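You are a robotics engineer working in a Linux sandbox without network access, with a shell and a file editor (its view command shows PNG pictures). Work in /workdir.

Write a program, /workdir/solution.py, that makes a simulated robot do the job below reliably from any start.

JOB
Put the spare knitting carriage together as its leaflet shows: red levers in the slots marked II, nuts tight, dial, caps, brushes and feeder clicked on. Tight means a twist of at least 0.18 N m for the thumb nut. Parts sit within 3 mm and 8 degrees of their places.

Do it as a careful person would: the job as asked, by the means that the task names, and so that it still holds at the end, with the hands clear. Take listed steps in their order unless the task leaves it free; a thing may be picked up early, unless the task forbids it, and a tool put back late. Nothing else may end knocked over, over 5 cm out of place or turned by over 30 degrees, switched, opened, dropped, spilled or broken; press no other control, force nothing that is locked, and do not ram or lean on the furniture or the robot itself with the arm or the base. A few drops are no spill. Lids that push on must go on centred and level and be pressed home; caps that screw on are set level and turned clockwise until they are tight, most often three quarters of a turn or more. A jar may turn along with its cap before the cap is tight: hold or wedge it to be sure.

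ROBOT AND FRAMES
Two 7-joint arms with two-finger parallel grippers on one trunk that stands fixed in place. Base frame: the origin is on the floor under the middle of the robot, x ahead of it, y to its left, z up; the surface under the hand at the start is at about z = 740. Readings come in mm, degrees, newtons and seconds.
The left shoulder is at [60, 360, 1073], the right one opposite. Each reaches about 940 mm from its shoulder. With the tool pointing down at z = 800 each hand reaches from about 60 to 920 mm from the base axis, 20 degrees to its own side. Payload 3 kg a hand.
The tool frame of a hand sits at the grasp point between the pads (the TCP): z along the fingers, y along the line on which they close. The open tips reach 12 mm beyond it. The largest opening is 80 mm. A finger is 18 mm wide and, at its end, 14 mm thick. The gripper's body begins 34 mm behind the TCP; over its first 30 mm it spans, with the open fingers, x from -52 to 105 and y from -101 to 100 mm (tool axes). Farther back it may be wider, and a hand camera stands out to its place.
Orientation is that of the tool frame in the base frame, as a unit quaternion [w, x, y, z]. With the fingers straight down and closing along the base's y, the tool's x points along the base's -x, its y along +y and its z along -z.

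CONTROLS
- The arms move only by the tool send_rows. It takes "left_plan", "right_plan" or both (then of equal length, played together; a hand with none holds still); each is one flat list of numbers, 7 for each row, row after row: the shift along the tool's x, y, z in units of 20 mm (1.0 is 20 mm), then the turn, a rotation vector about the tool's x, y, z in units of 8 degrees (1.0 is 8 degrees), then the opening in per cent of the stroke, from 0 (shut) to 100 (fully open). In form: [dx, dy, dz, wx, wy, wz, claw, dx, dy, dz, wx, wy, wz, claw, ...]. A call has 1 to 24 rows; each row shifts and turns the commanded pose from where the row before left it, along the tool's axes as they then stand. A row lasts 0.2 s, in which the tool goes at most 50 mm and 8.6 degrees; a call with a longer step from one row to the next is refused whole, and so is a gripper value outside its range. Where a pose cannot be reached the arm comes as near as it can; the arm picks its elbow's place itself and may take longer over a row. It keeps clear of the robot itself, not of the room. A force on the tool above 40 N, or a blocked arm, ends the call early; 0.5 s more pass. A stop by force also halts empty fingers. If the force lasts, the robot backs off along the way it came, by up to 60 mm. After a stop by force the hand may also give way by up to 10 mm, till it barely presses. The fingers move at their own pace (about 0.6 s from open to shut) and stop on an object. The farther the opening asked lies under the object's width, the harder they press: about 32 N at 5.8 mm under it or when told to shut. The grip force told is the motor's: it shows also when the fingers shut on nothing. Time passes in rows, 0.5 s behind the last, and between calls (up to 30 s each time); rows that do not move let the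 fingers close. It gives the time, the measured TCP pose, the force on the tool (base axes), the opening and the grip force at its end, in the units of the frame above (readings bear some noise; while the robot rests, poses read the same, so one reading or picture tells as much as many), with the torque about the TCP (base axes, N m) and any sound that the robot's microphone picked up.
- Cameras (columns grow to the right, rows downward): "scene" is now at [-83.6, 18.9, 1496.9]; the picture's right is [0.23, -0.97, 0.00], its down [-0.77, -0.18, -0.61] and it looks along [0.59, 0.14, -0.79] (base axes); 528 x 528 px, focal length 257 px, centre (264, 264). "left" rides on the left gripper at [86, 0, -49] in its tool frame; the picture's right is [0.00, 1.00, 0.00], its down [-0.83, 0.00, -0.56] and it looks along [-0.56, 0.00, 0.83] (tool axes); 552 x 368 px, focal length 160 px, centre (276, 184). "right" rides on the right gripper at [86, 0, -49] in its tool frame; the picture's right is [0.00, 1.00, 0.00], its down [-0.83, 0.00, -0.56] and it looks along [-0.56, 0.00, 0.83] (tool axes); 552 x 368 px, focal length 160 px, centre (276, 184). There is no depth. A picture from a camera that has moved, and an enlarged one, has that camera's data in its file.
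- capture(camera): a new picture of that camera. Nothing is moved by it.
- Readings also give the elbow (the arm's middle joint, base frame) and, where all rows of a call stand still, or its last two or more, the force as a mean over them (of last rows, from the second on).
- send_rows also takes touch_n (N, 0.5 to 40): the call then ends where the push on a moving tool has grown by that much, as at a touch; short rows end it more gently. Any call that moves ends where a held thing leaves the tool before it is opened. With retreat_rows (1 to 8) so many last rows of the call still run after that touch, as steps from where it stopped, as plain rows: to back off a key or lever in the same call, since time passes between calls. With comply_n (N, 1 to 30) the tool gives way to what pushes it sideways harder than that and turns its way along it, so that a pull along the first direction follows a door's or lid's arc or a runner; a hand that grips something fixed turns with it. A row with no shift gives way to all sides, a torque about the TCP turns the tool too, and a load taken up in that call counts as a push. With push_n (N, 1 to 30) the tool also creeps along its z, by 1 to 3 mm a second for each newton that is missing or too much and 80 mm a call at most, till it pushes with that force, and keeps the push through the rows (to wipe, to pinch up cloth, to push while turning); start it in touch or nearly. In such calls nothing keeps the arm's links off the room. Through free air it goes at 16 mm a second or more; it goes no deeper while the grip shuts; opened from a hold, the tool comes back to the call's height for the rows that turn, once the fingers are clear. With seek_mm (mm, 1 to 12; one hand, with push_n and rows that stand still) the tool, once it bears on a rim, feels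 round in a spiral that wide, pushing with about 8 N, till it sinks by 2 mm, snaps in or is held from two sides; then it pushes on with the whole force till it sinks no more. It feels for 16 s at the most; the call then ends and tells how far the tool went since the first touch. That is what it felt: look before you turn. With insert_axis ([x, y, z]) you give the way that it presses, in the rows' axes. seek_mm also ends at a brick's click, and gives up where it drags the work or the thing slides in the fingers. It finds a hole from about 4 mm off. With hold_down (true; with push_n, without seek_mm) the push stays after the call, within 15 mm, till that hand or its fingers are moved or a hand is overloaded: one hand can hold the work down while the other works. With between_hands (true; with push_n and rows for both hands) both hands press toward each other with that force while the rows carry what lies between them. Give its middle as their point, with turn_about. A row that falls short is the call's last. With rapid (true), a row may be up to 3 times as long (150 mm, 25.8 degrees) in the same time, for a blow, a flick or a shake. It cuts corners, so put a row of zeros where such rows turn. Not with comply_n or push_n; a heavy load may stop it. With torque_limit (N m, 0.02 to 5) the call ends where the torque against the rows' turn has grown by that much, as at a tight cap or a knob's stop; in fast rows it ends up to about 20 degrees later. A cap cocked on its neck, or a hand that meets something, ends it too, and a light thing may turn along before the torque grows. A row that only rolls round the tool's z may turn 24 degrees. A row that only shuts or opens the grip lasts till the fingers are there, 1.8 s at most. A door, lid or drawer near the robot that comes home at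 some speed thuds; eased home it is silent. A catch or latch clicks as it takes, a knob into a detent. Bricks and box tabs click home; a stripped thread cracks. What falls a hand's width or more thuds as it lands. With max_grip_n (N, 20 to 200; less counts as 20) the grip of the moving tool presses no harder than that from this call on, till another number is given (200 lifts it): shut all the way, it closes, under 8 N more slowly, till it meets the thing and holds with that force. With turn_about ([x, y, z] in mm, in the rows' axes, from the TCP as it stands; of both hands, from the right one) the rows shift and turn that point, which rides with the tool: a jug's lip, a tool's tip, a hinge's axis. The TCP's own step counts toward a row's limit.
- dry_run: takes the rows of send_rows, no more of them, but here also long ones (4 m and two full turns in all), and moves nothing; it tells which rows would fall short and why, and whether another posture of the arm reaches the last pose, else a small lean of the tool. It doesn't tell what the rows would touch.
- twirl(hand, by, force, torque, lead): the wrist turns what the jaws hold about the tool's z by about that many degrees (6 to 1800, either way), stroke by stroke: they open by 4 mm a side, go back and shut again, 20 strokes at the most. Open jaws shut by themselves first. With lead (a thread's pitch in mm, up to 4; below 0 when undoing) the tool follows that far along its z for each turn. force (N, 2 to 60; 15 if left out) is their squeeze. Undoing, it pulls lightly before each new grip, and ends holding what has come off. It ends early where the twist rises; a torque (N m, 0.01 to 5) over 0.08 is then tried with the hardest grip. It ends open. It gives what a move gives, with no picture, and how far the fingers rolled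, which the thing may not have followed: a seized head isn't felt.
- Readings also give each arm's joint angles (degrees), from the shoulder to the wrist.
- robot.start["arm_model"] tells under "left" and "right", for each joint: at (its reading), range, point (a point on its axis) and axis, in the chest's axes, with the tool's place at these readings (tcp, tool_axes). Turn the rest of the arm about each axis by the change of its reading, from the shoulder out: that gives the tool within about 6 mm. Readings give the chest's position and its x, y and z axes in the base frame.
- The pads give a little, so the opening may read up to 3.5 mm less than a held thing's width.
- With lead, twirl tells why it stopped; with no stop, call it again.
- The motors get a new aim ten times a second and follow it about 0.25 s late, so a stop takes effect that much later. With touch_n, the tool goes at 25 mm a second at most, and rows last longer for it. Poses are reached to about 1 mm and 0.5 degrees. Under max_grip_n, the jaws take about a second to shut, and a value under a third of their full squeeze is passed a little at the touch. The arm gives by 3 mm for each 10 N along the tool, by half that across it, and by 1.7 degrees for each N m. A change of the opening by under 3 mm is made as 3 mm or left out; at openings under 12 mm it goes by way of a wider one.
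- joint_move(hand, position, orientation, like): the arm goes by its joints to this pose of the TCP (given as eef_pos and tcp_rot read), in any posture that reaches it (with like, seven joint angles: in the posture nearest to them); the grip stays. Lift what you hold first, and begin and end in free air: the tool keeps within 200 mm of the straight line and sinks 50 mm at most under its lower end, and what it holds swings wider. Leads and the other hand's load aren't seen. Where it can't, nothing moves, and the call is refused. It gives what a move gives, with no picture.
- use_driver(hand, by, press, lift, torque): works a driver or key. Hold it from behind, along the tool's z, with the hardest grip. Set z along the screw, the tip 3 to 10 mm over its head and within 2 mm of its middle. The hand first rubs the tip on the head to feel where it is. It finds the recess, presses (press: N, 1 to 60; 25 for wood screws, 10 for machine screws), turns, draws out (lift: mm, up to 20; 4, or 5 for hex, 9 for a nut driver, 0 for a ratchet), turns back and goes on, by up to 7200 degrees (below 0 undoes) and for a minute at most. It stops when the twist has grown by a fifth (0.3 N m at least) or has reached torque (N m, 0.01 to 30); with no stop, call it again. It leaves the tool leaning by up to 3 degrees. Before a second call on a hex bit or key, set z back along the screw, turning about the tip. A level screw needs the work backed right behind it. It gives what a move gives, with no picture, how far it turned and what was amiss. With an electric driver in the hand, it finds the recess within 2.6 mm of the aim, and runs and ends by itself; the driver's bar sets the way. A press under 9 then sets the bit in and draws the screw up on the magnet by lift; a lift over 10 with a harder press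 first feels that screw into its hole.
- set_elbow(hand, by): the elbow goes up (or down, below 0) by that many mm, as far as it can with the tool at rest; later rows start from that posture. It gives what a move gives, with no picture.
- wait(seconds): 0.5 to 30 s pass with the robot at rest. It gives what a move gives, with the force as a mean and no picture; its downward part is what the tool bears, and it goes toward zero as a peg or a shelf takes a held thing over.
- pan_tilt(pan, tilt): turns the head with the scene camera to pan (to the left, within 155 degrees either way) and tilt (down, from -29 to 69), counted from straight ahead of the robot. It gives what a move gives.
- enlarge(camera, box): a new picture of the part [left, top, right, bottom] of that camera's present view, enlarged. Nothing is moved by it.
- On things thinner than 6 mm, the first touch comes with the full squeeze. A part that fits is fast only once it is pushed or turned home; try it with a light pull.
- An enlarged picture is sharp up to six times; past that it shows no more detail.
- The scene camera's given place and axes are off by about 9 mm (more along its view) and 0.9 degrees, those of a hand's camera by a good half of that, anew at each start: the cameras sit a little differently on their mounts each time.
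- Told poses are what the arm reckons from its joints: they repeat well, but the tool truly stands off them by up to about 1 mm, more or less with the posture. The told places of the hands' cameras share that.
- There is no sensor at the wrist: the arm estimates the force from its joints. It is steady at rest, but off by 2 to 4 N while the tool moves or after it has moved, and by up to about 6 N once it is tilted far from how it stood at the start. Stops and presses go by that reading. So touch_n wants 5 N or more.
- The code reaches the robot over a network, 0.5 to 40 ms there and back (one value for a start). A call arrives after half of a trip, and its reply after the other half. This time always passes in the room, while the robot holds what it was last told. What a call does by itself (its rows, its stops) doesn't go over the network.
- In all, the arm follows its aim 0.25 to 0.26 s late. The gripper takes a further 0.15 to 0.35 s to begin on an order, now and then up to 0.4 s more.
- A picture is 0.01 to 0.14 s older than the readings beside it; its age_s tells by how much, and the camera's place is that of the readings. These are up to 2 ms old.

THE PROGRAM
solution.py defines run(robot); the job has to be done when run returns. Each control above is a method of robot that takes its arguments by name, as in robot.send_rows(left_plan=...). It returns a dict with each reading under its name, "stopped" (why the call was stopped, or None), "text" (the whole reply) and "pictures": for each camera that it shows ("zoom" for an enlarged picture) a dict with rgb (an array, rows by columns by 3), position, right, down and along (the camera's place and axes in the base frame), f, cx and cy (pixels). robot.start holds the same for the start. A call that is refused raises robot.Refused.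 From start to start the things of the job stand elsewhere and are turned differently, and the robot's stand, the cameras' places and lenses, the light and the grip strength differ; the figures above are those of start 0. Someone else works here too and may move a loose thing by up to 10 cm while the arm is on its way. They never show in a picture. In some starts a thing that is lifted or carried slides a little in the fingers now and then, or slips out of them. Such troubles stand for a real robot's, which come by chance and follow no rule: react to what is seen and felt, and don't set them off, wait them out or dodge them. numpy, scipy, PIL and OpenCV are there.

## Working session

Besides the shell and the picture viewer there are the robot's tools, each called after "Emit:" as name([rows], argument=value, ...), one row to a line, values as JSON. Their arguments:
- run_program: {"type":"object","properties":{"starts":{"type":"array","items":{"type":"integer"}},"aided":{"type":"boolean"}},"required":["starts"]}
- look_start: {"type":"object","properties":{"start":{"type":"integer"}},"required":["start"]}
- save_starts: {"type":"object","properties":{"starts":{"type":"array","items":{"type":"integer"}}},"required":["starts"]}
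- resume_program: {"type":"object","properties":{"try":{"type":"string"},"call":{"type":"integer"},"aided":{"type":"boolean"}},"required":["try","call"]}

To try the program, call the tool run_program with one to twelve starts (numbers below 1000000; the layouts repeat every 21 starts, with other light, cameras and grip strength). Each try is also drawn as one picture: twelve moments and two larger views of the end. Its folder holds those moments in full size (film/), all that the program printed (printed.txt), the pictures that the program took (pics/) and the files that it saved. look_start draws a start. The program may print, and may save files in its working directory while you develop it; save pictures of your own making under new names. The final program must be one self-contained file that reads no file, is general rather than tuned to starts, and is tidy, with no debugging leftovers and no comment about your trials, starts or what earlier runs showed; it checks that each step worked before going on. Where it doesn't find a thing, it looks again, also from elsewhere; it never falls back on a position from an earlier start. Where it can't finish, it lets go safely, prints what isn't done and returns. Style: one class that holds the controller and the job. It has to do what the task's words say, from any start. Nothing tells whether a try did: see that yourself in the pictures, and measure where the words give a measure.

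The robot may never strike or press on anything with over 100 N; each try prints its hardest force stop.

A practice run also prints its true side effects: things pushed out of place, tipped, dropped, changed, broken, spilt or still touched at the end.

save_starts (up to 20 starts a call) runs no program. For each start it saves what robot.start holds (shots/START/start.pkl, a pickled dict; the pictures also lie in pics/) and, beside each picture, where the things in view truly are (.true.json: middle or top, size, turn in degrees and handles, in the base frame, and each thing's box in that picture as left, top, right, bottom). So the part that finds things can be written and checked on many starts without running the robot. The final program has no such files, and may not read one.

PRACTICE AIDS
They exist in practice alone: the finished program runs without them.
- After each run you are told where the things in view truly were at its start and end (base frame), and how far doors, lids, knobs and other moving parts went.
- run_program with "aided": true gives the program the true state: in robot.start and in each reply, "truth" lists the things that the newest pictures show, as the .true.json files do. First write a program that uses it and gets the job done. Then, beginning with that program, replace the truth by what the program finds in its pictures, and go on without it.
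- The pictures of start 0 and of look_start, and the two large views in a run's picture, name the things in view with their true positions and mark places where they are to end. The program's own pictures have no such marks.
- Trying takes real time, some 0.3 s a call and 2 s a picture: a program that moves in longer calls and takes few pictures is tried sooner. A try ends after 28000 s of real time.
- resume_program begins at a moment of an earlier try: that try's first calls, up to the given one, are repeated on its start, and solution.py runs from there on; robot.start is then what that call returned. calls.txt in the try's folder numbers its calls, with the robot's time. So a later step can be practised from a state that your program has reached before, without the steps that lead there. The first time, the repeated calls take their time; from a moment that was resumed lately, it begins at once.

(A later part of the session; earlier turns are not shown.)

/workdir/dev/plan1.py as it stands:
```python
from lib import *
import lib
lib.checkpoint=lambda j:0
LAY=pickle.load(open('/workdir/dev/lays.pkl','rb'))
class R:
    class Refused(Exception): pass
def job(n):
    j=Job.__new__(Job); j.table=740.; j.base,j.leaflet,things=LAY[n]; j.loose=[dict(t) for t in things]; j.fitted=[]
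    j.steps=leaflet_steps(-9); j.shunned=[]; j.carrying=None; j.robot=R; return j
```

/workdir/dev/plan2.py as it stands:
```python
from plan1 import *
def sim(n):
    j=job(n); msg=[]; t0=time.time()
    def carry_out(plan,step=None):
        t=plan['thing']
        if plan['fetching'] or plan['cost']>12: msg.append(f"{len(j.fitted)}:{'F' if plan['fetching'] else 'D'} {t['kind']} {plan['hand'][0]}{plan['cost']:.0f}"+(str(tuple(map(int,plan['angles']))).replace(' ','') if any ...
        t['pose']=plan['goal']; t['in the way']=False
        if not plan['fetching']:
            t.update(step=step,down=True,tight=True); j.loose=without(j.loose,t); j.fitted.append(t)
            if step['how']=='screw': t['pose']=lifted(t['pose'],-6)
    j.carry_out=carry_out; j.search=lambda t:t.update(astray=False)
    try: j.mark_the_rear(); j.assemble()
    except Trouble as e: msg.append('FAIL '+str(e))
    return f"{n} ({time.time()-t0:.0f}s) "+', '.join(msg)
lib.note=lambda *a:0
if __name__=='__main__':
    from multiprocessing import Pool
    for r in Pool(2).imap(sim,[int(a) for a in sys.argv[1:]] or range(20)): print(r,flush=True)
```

```bash
cd /workdir && cp -r src dev/src_v10 && (timeout 560 python3 -u dev/plan2.py > /tmp/plan2.new 2>&1; diff /tmp/plan2.out /tmp/plan2.new | head -60; wc /tmp/plan2.new)
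```

```text
1,20c1,20
< 0 (9s) 19:F brush r47(-28,-14,0)
< 1 (10s) 6:F slip lever r52(-28,0,-32), 8:F tripper r23, 11:D handle l16(-8,0,0), 16:F nut r16, 19:D brush r14(-8,0,0)
< 2 (10s) 3:F hold lever l29(28,0,8), 4:F hold lever r34(37,0,8), 8:D tripper r23(-16,0,0), 11:F handle l35(-28,21,0), 13:F cap l28(0,0,0,9,0)
< 3 (6s) 8:D tripper r22(16,0,0), 10:F dial r29(-28,0,0), 11:F handle l30(-15,-21,0)
< 4 (9s) 0:F nut l35(0,0,0,11,0), 3:F hold lever r21(-15,0,0), 4:F hold lever l28(0,0,0,14,0), 5:F slip lever r16, 10:F dial r37(-28,-7,0), 11:F handle l26(0,21,0)
< 5 (7s) 0:F nut l17, 1:F stitch cam l31(0,7,0), 2:D raising cam l14, 16:F nut r21(-15,0,0)
< 6 (6s) 8:D tripper l23(16,0,0), 11:F handle l25(0,21,0), 17:F feeder r57(37,0,0,7,0)
< 7 (6s) 1:F stitch cam r38(-28,-7,0), 2:D raising cam l14, 6:D slip lever r23(-16,0,0), 8:D tripper r19(8,0,0), 11:F handle l23(0,14,0)
< 8 (6s) 2:D raising cam l12, 3:F hold lever r16, 11:F handle l23(0,14,0)
< 9 (6s) 1:D stitch cam l16(-8,0,0), 6:F slip lever r38(28,0,24), 11:F handle l33(28,14,0)
< 10 (7s) 4:D hold lever r24(-16,0,0), 5:D slip lever r17(-8,0,0), 6:F slip lever r67(-28,-14,-32), 19:D brush r23(-16,0,0)
< 11 (5s) 2:F raising cam l44(-15,0,0,6,-5), 2:D raising cam l13, 8:F tripper r17, 8:D tripper l20(16,0,0), 16:F nut r25(-28,0,0), 18:D brush r19(-16,0,0), 19:D brush r23(-16,0,0)
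< 12 (6s) 0:F brush l25, 2:D raising cam l13, 9:F ring r40(-28,0,0)
< 13 (6s) 1:D stitch cam l15(8,0,0), 2:D raising cam l22, 4:F hold lever r25(-28,0,0), 9:F ring r20, 10:F dial r24(-28,0,0), 11:F handle l28(0,21,0), 12:D cap l20(-16,0,0), 13:D cap l21(-8,0,0), 16:F nut r16
< 14 (7s) 2:D raising cam l12, 8:F tripper r16, 11:F handle l37(-15,-28,0), 12:F cap r16, 19:D brush r16(-16,0,0)
< 15 (12s) 3:F hold lever r17, 8:D tripper r17(-8,0,0), 10:F dial r34(44,0,0), 12:F cap r20, 13:D cap r25(16,0,0), 17:F feeder r81(50,0,0,6,0), 19:D brush r17(-8,0,0)
< 16 (8s) 4:F hold lever r43(44,0,-8), 8:F tripper l27(0,0,-8), 11:F handle l36(-15,-35,0), 13:D cap r17(-16,0,0), 16:F nut r24(-28,0,0), 18:D brush r22(-16,0,0)
< 17 (8s) 6:D slip lever r15(-8,0,0), 11:D handle l21(-16,0,0), 12:F cap r25(-28,0,0), 13:F cap r25(-28,0,0), 17:F feeder r26(0,0,0,11,0)
< 18 (7s) 0:F nut l17, 0:F stitch cam r27(0,-7,0), 1:F stitch cam r34(-28,0,8), 2:D raising cam l12, 8:D tripper r22(-16,0,0), 11:D handle l20(-16,0,0)
< 19 (5s) 2:F raising cam r17, 3:F hold lever r16, 8:F tripper r16, 11:F handle l39(-28,0,-8), 16:F nut r28(-28,0,0), 17:D feeder r21(-16,0,0)
---
> 0 (12s) 19:F brush r47(-28,-14,0)
> 1 (17s) 6:F slip lever r52(-28,0,-32), 8:F tripper r23, 11:D handle l16(-8,0,0), 16:F nut r16, 19:D brush r14(-8,0,0)
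> 2 (17s) 3:F hold lever l29(28,0,8), 4:F hold lever r34(37,0,8), 8:D tripper r23(-16,0,0), 11:F handle l35(-28,21,0), 13:F cap l28(0,0,0,9,0)
> 3 (8s) 8:D tripper r22(16,0,0), 10:F dial r29(-28,0,0), 11:F handle l30(-15,-21,0)
> 4 (13s) 0:F nut l35(0,0,0,11,0), 3:F hold lever r21(-15,0,0), 4:F hold lever l28(0,0,0,14,0), 5:F slip lever r16, 10:F dial r37(-28,-7,0), 11:F handle l26(0,21,0)
> 5 (11s) 0:F nut l17, 1:F stitch cam l31(0,7,0), 2:D raising cam l14, 16:F nut r21(-15,0,0)
> 6 (8s) 8:D tripper l23(16,0,0), 11:F handle l25(0,21,0), 17:F feeder r57(37,0,0,7,0)
> 7 (9s) 1:F stitch cam r38(-28,-7,0), 2:D raising cam l14, 6:D slip lever r23(-16,0,0), 8:D tripper r19(8,0,0), 11:F handle l23(0,14,0)
> 8 (10s) 2:D raising cam l12, 3:F hold lever r16, 11:F handle l23(0,14,0)
> 9 (12s) 1:D stitch cam l16(-8,0,0), 6:F slip lever r38(28,0,24), 11:F handle l33(28,14,0)
> 10 (10s) 4:D hold lever r24(-16,0,0), 5:D slip lever r17(-8,0,0), 6:F slip lever r67(-28,-14,-32), 19:D brush r23(-16,0,0)
> 11 (11s) 2:F raising cam l36(0,0,-24,8,0), 2:D raising cam l13, 8:F tripper r17, 8:D tripper l20(16,0,0), 16:F nut r25(-28,0,0), 18:D brush r19(-16,0,0), 19:D brush r23(-16,0,0)
> 12 (9s) 0:F brush l25, 2:D raising cam l13, 9:F ring r40(-28,0,0)
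> 13 (8s) 1:D stitch cam l15(8,0,0), 2:D raising cam l22, 4:F hold lever r25(-28,0,0), 9:F ring r20, 10:F dial r24(-28,0,0), 11:F handle l28(0,21,0), 13:D cap l21(16,0,0), 16:F nut r16
> 14 (8s) 2:D raising cam l12, 8:F tripper r16, 11:F handle l37(-15,-28,0), 12:F cap r16, 19:D brush r16(-16,0,0)
> 15 (11s) 3:F hold lever r17, 8:D tripper r17(-8,0,0), 10:F dial r34(44,0,0), 17:F feeder r81(50,0,0,6,0), 19:D brush r17(-8,0,0)
> 16 (9s) 4:F hold lever r43(44,0,-8), 8:F tripper l27(0,0,-8), 11:F handle l36(-15,-35,0), 13:D cap r17(-16,0,0), 16:F nut r24(-28,0,0), 18:D brush r22(-16,0,0)
> 17 (8s) 6:D slip lever r15(-8,0,0), 11:D handle l21(-16,0,0), 12:F cap r25(-28,0,0), 13:F cap r25(-28,0,0), 17:D feeder l15(8,0,0)
> 18 (8s) 0:F nut l17, 0:F stitch cam r27(0,-7,0), 1:F stitch cam r34(-28,0,8), 2:D raising cam l12, 8:D tripper r22(-16,0,0), 11:D handle l20(-16,0,0)
> 19 (6s) 2:F raising cam r17, 3:F hold lever r16, 8:F tripper r16, 11:F handle l39(-28,0,-8), 16:F nut r28(-28,0,0), 17:D feeder r21(-16,0,0)
  20  352 2386 /tmp/plan2.new
```

```bash
cd /workdir && cat src/a_geom.py src/b_vision.py
```

```text
import collections
import contextlib
import functools
import itertools

import cv2
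import numpy as np
from scipy.spatial import ConvexHull
from scipy.spatial.transform import Rotation


# ---------------------------------------------------------------- poses (4 x 4 matrices, mm and degrees)

def pose(position=(0, 0, 0), turn=(0, 0, 0)):
    """A pose from a position and a rotation vector."""
    T = np.eye(4)
    T[:3, :3] = Rotation.from_rotvec(turn, degrees=True).as_matrix()
    T[:3, 3] = position
    return T


def flat(x, y, z=0.0, yaw=0.0):
    return pose((x, y, z), (0, 0, yaw))


def inv(T):
    out = np.eye(4)
    out[:3, :3] = T[:3, :3].T
    out[:3, 3] = -T[:3, :3].T @ T[:3, 3]
    return out


def apply(T, points):
    return np.asarray(points, float) @ T[:3, :3].T + T[:3, 3]


def turn_of(T):
    return Rotation.from_matrix(T[:3, :3]).as_rotvec(degrees=True)


def yaw_of(T):
    return float(np.degrees(np.arctan2(-T[0, 1], T[1, 1])))


def tilt_of(T):
    return float(np.degrees(np.arccos(np.clip(T[2, 2], -1, 1))))


def wrap(angle):
    return (angle + 180.0) % 360.0 - 180.0


def unit(v):
    v = np.asarray(v, float)
    return v / np.maximum(np.linalg.norm(v, axis=-1, keepdims=True), 1e-9)


def lifted(T, dz):
    return pose((0, 0, dz)) @ T


def at_height(T, z):
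    return lifted(T, z - T[2, 3])


def nudged(T, change):
    """T shifted by the first three numbers and turned about its origin by the last three, in its parent's axes."""
    out = pose(turn=change[3:6]) @ T
    out[:3, 3] = T[:3, 3] + change[:3]
    return out


def turned_about(point, turn):
    return pose(point, turn) @ pose(-np.asarray(point, float))


def between(A, B, share):
    step = inv(A) @ B
    return A @ pose(share * step[:3, 3], share * turn_of(step))


def distance(A, B):
    return float(np.linalg.norm(A[:3, 3] - B[:3, 3]))


def angle_between(A, B):
    return float(np.degrees(np.arccos(np.clip(((A[:3, :3] * B[:3, :3]).sum() - 1) / 2, -1, 1))))


# ---------------------------------------------------------------- shapes

def rect(x0, x1, y0, y1):
    return np.array([[x0, y0], [x1, y0], [x1, y1], [x0, y1]], float)


def circle(radius, x=0.0, y=0.0, sides=36):
    a = np.arange(sides) * 2 * np.pi / sides
    return np.stack([x + radius * np.cos(a), y + radius * np.sin(a)], 1)


def grown(outline, by):
    """A counter-clockwise outline with all its sides moved outward."""
    along = unit(np.roll(outline, -1, 0) - outline)
    out = np.stack([along[:, 1], -along[:, 0]], 1)
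    before = np.roll(out, 1, 0)
    return outline + by * (out + before) / (1 + (out * before).sum(1, keepdims=True))


def ring(outline, z):
    return np.column_stack([outline, np.full(len(outline), float(z))])


def loft(rings, creases=True, solid=True, polarity=0):
    """A surface through a stack of rings: its edges, and its faces if it is a convex solid.

    Edges show where they form the contour; sharp ones also as creases. A polarity of 1 says that the
    surface is darker than what lies beside it.
    """
    rings = np.asarray(rings, float)
    nxt = np.roll(rings, -1, 1)
    side = unit(np.cross(nxt[1:] - rings[:-1], rings[1:] - nxt[:-1]))
    axis = unit(np.cross(rings[0, 1] - rings[0, 0], rings[0, 2] - rings[0, 1]))
    cap = np.broadcast_to(axis, side[:1].shape)
    top = cap if solid else -cap
    a = np.concatenate([rings, rings[:-1]]).reshape(-1, 3)
    b = np.concatenate([nxt, rings[1:]]).reshape(-1, 3)
    n1 = np.concatenate([-cap, side, np.roll(side, 1, 1)]).reshape(-1, 3)
    n2 = np.concatenate([side, top, side]).reshape(-1, 3)
    solids = []
    if solid:
        normals = np.concatenate([side.reshape(-1, 3), [-axis, axis]])
        points = np.concatenate([rings[:-1].reshape(-1, 3), [rings[0, 0], rings[-1, 0]]])
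        solids = [dict(normals=normals, offsets=(normals * points).sum(1), corners=rings.reshape(-1, 3))]
    return dict(a=a, b=b, n1=n1, n2=n2, sharp=creases & ((n1 * n2).sum(1) < 0.85),
                polarity=np.full(len(a), polarity), solids=solids)


def prism(outline, z0, z1, **style):
    return loft([ring(outline, z0), ring(outline, z1)], **style)


def block(outline, z0, z1, bevel, **style):
    """A prism with rounded-off edges."""
    edge = unit(np.roll(outline, -1, 0) - outline)
    cut, inner = (np.stack([corners - by * np.roll(edge, 1, 0), corners + by * edge], 1).reshape(-1, 2)
                  for corners, by in ((outline, bevel), (grown(outline, -0.8 * bevel), bevel / 2)))
    return loft([ring(inner, z0), ring(cut, z0 + bevel), ring(cut, z1 - bevel), ring(inner, z1)],
                **{'creases': False, **style})


def lathe(profile, x=0.0, y=0.0, sides=36, **style):
    return loft([ring(circle(r, x, y, sides), z) for r, z in profile], **style)


def rim(inner, width, z0, z1, lead=0.01, depth=0.01, **style):
    """The wall round a pocket, with a lead-in at its inner edge."""
    outer = grown(inner, width)
    return loft([ring(outer, z0), ring(outer, z1), ring(grown(inner, lead), z1), ring(inner, z1 - depth),
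                 ring(inner, z0)], solid=False, **style)


def mark(outline, z, facing=1.0):
    """A line on a level face that looks up (1) or down (-1), such as the mouth of a hole."""
    a = ring(outline, z)
    up = np.tile([0.0, 0.0, facing], (len(a), 1))
    return dict(a=a, b=np.roll(a, -1, 0), n1=up, n2=up, sharp=np.ones(len(a), bool),
                polarity=np.zeros(len(a), int), solids=[])


def join(*shapes):
    out = {key: np.concatenate([s[key] for s in shapes]) for key in shapes[0] if key != 'solids'}
    out['solids'] = [solid for s in shapes for solid in s['solids']]
    return out


def without_edges(shape, unwanted):
    """A shape without those edges for whose two ends unwanted(a, b) holds."""
    keep = ~unwanted(shape['a'].T, shape['b'].T)
    return dict(shape, **{key: shape[key][keep] for key in shape if key != 'solids'})


def moved(shape, T):
    R = T[:3, :3]
    solids = [dict(normals=s['normals'] @ R.T, offsets=s['offsets'] + s['normals'] @ R.T @ T[:3, 3],
                   corners=apply(T, s['corners'])) for s in shape['solids']]
    return dict(shape, a=apply(T, shape['a']), b=apply(T, shape['b']), n1=shape['n1'] @ R.T,
                n2=shape['n2'] @ R.T, solids=solids)


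def hidden(points, eye, solids, margin):
    """Which points have one of the solids, grown by the margin, between them and the eye."""
    out = np.zeros(len(points), bool)
    for solid in solids:
        start = points @ solid['normals'].T - solid['offsets'] - margin
        end = solid['normals'] @ eye - solid['offsets'] - margin
        with np.errstate(divide='ignore', invalid='ignore'):
            cross = start / (start - end)
        enter = np.where(start > 0, np.where(end < 0, cross, 2.0), 0.0).max(1)
        leave = np.where((start <= 0) & (end > 0), cross, 1.0).min(1)
        out |= enter < leave
    return out


def visible_edges(shape, eye, count):
    """Up to count points on the edges that the eye sees, as edge numbers and fractions, and which are contour."""
    a, b = shape['a'], shape['b']
    front1 = ((eye - a) * shape['n1']).sum(1) > 0
    front2 = ((eye - a) * shape['n2']).sum(1) > 0
    contour = front1 != front2
    edges = np.flatnonzero(contour | (shape['sharp'] & front1))
    seen_length = np.linalg.norm(np.cross(b[edges] - a[edges], unit(eye - a[edges])), axis=1)
    ends = np.cumsum(seen_length)
    at = (np.arange(count) + 0.5) * ends[-1] / count
    k = np.searchsorted(ends, at)
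    edges, fraction = edges[k], 1 - (ends[k] - at) / seen_length[k]
    points = a[edges] + fraction[:, None] * (b[edges] - a[edges])
    keep = ~hidden(points + 0.3 * unit(eye - points), eye, shape['solids'], -0.03)
    return edges[keep], fraction[keep], contour[edges[keep]]


# ---------------------------------------------------------------- pictures

# Brightness and two colour differences, in which shadows change little.
TONE = np.array([[0.333, 0.333, 0.333], [1.2, -1.2, 0.0], [0.6, 0.6, -1.2]], np.float32)
DIRECTIONS = 12
# Colours against the wood's: red over green, green over blue, and a quarter of the brightness (all logarithmic).
COLOURS = [('wood', (-0.02, -0.03, 0.03)), ('wood', (0.04, 0.03, -0.2)), ('pale', (-0.22, -0.28, 0.1)),
           ('pale', (-0.22, -0.28, -0.04)), ('pale or black', (-0.2, -0.28, -0.18)), ('black', (-0.1, -0.18, -0.33)),
           ('red', (0.68, -0.13, -0.15)), ('orange', (0.36, 0.42, -0.08)), ('yellow', (-0.03, 0.68, -0.03)),
           ('teal', (-0.88, -0.39, -0.1)), ('blue', (-0.54, -0.78, -0.08)), ('green', (-0.7, 0.2, -0.12))]
TINTS = np.float32([tint for _, tint in COLOURS])


def make_view(picture, hand, wood=None):
    """A hand camera's picture with its lens and told pose; screens are solids (camera frame) that block its view."""
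    told = pose(picture['position'])
    told[:3, :3] = Rotation.from_matrix(np.column_stack([picture[k] for k in ('right', 'down', 'along')])).as_matrix()
    return dict(rgb=cv2.GaussianBlur(np.asarray(picture['rgb'], np.float32), (0, 0), 0.8), f=picture['f'],
                centre=np.array([picture['cx'], picture['cy']], float), told=told, turn=np.eye(4), hand=hand,
                wood=wood, screens=[])


def project(view, points):
    """Pixels of points that are given in the camera's frame."""
    return points[..., :2] / np.maximum(points[..., 2:], 1.0) * view['f'] + view['centre']


def pixels_at(image, uv):
    uv = (uv - 0.5).astype(np.float32)
    return cv2.remap(image, uv[..., 0], uv[..., 1], cv2.INTER_LINEAR, borderMode=cv2.BORDER_REPLICATE)


def in_picture(view, uv, border=3):
    height, width = view['rgb'].shape[:2]
    return (uv > border).all(-1) & (uv < [width - border, height - border]).all(-1)


def edge_samples(view, shape, T, count):
    """About count points on the edges that a shape at T (camera frame) shows, with their image normals."""
    eye = inv(T)[:3, 3]
    edges, fraction, contour = visible_edges(shape, eye, count)
    along = shape['b'][edges] - shape['a'][edges]
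    points = shape['a'][edges] + fraction[:, None] * along
    seen = apply(T, points)
    uv = project(view, seen)
    tangent = unit(project(view, apply(T, points + 0.05 * unit(along))) - uv)
    normal = np.stack([tangent[:, 1], -tangent[:, 0]], 1)
    outward = project(view, apply(T, points + 0.05 * (shape['n1'][edges] + shape['n2'][edges]))) - uv
    normal *= np.where((outward * normal).sum(1) < 0, -1, 1)[:, None]
    samples = dict(points=points, uv=uv, normal=normal, contour=contour, polarity=shape['polarity'][edges] * contour,
                   shown=(seen[:, 2] > 15) & in_picture(view, uv), scale=view['f'] / np.maximum(seen[:, 2], 15))
    free = ~hidden(seen, np.zeros(3), view['screens'], 0.6)
    return {key: value[free] for key, value in samples.items()}


def match_edges(view, shape, T, reach, count):
    """The shape's edge points, each with the picture's edge that lies within reach (mm) along its normal."""
    samples = edge_samples(view, shape, T, count)
    match = {key: value[samples['shown']] for key, value in samples.items()}
    if len(match['uv']) == 0:
        return dict(match, found=match['uv'], strength=match['scale'])
    uv, normal = match['uv'], match['normal']
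    reach = max(2.0, reach * np.median(match['scale']))
    step = 0.5 if reach <= 6 else 1.0
    offsets = step * np.arange(-np.ceil(reach / step) - 2, np.ceil(reach / step) + 3)
    line = uv[:, None] + offsets[None, :, None] * normal[:, None]
    tangent = np.stack([-normal[:, 1], normal[:, 0]], 1)[:, None]
    profile = sum(pixels_at(view['rgb'], line + k * tangent) for k in (-2, -1, 0, 1, 2)) / 5
    profile = (profile / (profile.mean(1, keepdims=True) + 40)) @ TONE.T
    slope = (profile[:, 2:] - profile[:, :-2]) / (2 * step)
    strength = np.linalg.norm(slope, axis=2)
    strength[match['polarity'][:, None] * slope[..., 0] < 0] = 0
    middle, offsets = strength[:, 1:-1], offsets[2:-2]
    peak = (middle >= strength[:, :-2]) & (middle > strength[:, 2:])
    k = (peak * np.sqrt(middle) * np.exp(-0.75 * (offsets / reach) ** 2)).argmax(1)
    rows = np.arange(len(uv))
    before, best, after = strength[rows, k], strength[rows, k + 1], strength[rows, k + 2]
    shift = np.clip(0.5 * (before - after) / np.minimum(before - 2 * best + after, -1e-9), -1, 1)
    return dict(match, found=uv + (offsets[k] + step * shift)[:, None] * normal, strength=best * peak[rows, k])


def fit_edges(views, shape, poses_of, sigma, reaches, count=250, first=None):
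    """Moves a shape's edges onto those of the pictures.

    poses_of(x) gives the shape's pose in each camera's frame, and x is expected within sigma of zero. The first
    edges may be sought from other poses. Returns x and, for each picture, the share of the edge points that it
    confirms.
    """
    sigma = np.append(sigma, 0.08)      # the last unknown is how much all contours seem grown
    x = np.zeros(len(sigma))

    def misses(x):
        return np.concatenate([((m['found'] - project(v, apply(T, m['points']))) * m['normal']).sum(1) / m['scale']
                               - x[-1] * m['contour'] for v, T, m in zip(views, poses_of(x[:-1]), matches)])

    for reach in reaches:
        matches = [match_edges(v, shape, T, reach, count) for v, T in zip(views, first or poses_of(x[:-1]))]
        strength = np.concatenate([m['strength'] for m in matches])
        noise = np.hypot(0.12, 0.4 / np.concatenate([m['scale'] for m in matches]))
        crowd = np.concatenate([np.full(len(m['scale']), max(len(m['scale']), 100)) for m in matches])
        trust = np.clip(strength / 0.04, 0, 1) * (strength > 0.008) * 30 / crowd / noise ** 2
        miss = misses(x)
        slope = np.stack([(miss - misses(x + 0.01 * e)) / 0.01 for e in np.eye(len(x))], 1)
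        step = np.zeros(len(x))
        for widen in (100 if first else 3, 2, 1.5, 1, 1, 1, 1):
            weight = trust / (1 + ((miss - slope @ step) / (widen * np.maximum(noise, reach / 5))) ** 2)
            step = np.linalg.solve(slope.T @ (weight[:, None] * slope) + np.diag(sigma ** -2),
                                   slope.T @ (weight * miss) - x / sigma ** 2)
        x, first = x + step, None
    confirmed = (abs(miss - slope @ step) < 2.2 * noise) & (strength > 0.012)
    ends = np.cumsum([len(m['scale']) for m in matches])[:-1]
    return x[:-1], [part.sum() / max(len(part), 30) for part in np.split(confirmed, ends)]


def edge_maps(view, spread):
    """For each direction, how clearly (0 to 255) the picture has such an edge within spread pixels."""
    key = ('edges', spread)
    if key not in view:
        tone = np.log(view['rgb'] + 40) @ TONE.T
        gx, gy = (cv2.Sobel(tone, cv2.CV_32F, *order, scale=0.125) for order in ((1, 0), (0, 1)))
        straight, oblique = (gx * gx - gy * gy).sum(2), 2 * (gx * gy).sum(2)
        strength = np.clip(np.hypot(straight, oblique) ** 0.5 / 0.03 - 0.25, 0, 1)
        angle = 0.5 * np.arctan2(oblique, straight)
        disc = cv2.getStructuringElement(cv2.MORPH_ELLIPSE, (2 * spread + 1, 2 * spread + 1))
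        maps = (np.uint8(255.5 * strength * np.cos(angle - k * np.pi / DIRECTIONS) ** 20) for k in range(DIRECTIONS))
        view[key] = np.stack([cv2.blur(cv2.dilate(m, disc), (spread + 1 | 1,) * 2) for m in maps])
    return view[key]


def colour_mask(view, colour):
    """Which pixels have this colour (255) and which not (0), judged against the table's wood as that camera sees it."""
    if 'colours' not in view:
        log = np.log(view['rgb'] + 8) - view['wood']
        tint = np.stack([log[..., 0] - log[..., 1], log[..., 1] - log[..., 2], 0.25 * log.mean(2)], -1)
        view['colours'] = np.uint8([np.argmin(((row[:, None] - TINTS) ** 2).sum(2), 1) for row in tint])
    if colour not in view:
        view[colour] = np.uint8([255 * (colour in name) for name, _ in COLOURS])[view['colours']]
    return view[colour]


def wood_of(pictures):
    """The table's colour (logarithmic) in pictures that show mostly table."""
    log = np.log(np.concatenate([np.reshape(p, (-1, 3))[::7] for p in pictures]) + 8.0)
    return np.median(log[(log[:, 0] - log[:, 2] > 0.42) & (log[:, 0] - log[:, 1] < 0.6)], 0).astype(np.float32)


def score_shifts(view, camera, shape, T, shifts, step, mask):
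    """How well the picture shows a shape at T, moved by each of the shifts (step mm apart).

    Edges count, and so does a contour with the mask's colour inside and not outside.
    """
    local = inv(camera) @ T
    samples = edge_samples(view, shape, local, 80)
    scale = view['f'] / np.linalg.norm(local[:3, 3])
    maps = edge_maps(view, int(np.clip(round(0.5 * step * scale - 0.7), 0, 12)))
    normal, contour = samples['normal'], samples['contour']
    direction = np.round(np.arctan2(normal[:, 1], normal[:, 0]) * DIRECTIONS / np.pi).astype(int) % DIRECTIONS
    seen, moves = apply(local, samples['points']), shifts @ camera[:3, :3]
    across = normal * (0.5 * step * scale + 1.5)

    def look_up(image, uv, *layer):
        inside = in_picture(view, uv)
        u, v = np.moveaxis((uv * inside[..., None]).astype(int), -1, 0)
        return np.where(inside, image[(*layer, v, u)], 64).mean(1) / 255

    def tint(moves, chosen, side):
        return look_up(mask, project(view, seen[chosen] + moves[:, None]) + side * across[chosen])

    def score(moves):
        edges = look_up(maps, project(view, seen + moves[:, None]), direction)
        return edges if mask is None else 0.6 * edges + 0.4 * (tint(moves, contour, -1) - tint(moves, contour, 1))

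    contour, scores, likely = np.flatnonzero(contour), np.zeros(len(shifts)), np.arange(len(shifts))
    if len(contour) < 8:
        return scores
    if mask is not None and len(shifts) > 30:
        likely = likely[tint(moves, contour[::max(1, len(contour) // 10)], -1) > 0.26]
    for k in range(0, len(likely), 500):
        scores[likely[k:k + 500]] = score(moves[likely[k:k + 500]])
    return scores


def lattice(xs, ys, zs):
    return np.stack(np.meshgrid(xs, ys, zs), -1).reshape(-1, 3).astype(float)


def grid_within(radius, step):
    """Level shifts on a grid, up to a radius."""
    line = step * np.arange(-(radius // step), radius // step + 1)
    shifts = lattice(line, line, [0])
    return shifts[np.linalg.norm(shifts, axis=1) <= radius]


def search_shape(view, camera, shape, colour, places, step, attitudes, most=1):
    """The likeliest poses of a shape, as (score, pose), among the places (step mm apart) and attitudes."""
    mask = colour_mask(view, colour) if colour else None
    size = np.ptp(shape['a'], axis=0).max()
    seen = apply(inv(camera), places + (0, 0, apply(attitudes[0], shape['a'])[:, 2].mean()))
    uv = project(view, seen)
    keep = in_picture(view, uv) & (seen[:, 2] > 15)
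    if colour and keep.any():
        window = int(size * view['f'] / np.median(seen[keep, 2])) | 1
        keep[keep] = cv2.blur(mask, (window, window))[tuple(uv[keep].astype(int).T[::-1])] > 12
    places = places[keep]
    scores, chosen = np.zeros(len(places)), np.zeros(len(places), int)
    cells = np.floor(places[:, :2] / (0.3 * (camera[2, 3] - places[:, 2:]))) @ (1, 1000)
    for cell in np.unique(cells):
        group = np.flatnonzero(cells == cell)
        middle = places[group].mean(0)
        table = np.array([score_shifts(view, camera, shape, pose(middle) @ attitude, places[group] - middle, step, mask)
                          for attitude in attitudes])
        scores[group], chosen[group] = table.max(0), table.argmax(0)
    best = []
    while len(best) < most and len(scores) and scores.max() > 0.2:
        k = scores.argmax()
        best.append((scores[k], pose(places[k]) @ attitudes[chosen[k]]))
        scores[np.linalg.norm(places - places[k], axis=1) < 0.4 * size] = 0
    return best


def seen_from_above(views, area, height):
    """Pictures taken from one place, joined into that of a camera looking straight down with a pixel to the mm."""
    told = views[0]['told']
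    above = np.array([[0, 1, 0], [1, 0, 0], [0, 0, -1.0]])
    turn = np.eye(4)
    turn[:3, :3] = told[:3, :3].T @ above
    (x0, x1), (y0, y1) = area
    f, centre = told[2, 3] - height, (told[1, 3] - y0, told[0, 3] - x0)
    u, v = np.meshgrid(np.arange(y1 - y0) + 0.5 - centre[0], np.arange(x1 - x0) + 0.5 - centre[1])
    rays = apply(turn, np.stack([u, v, np.full(u.shape, f)], -1))
    rgb = np.zeros(u.shape + (3,), np.float32) + np.exp(views[0]['wood']) - 8
    for view in sorted(views, key=lambda view: view['f']):
        uv = project(view, rays)
        inside = in_picture(view, uv, 1)
        rgb[inside] = pixels_at(view['rgb'], uv)[inside]
    return dict(views[0], rgb=rgb, f=f, centre=np.array(centre), turn=turn, screens=[])
```

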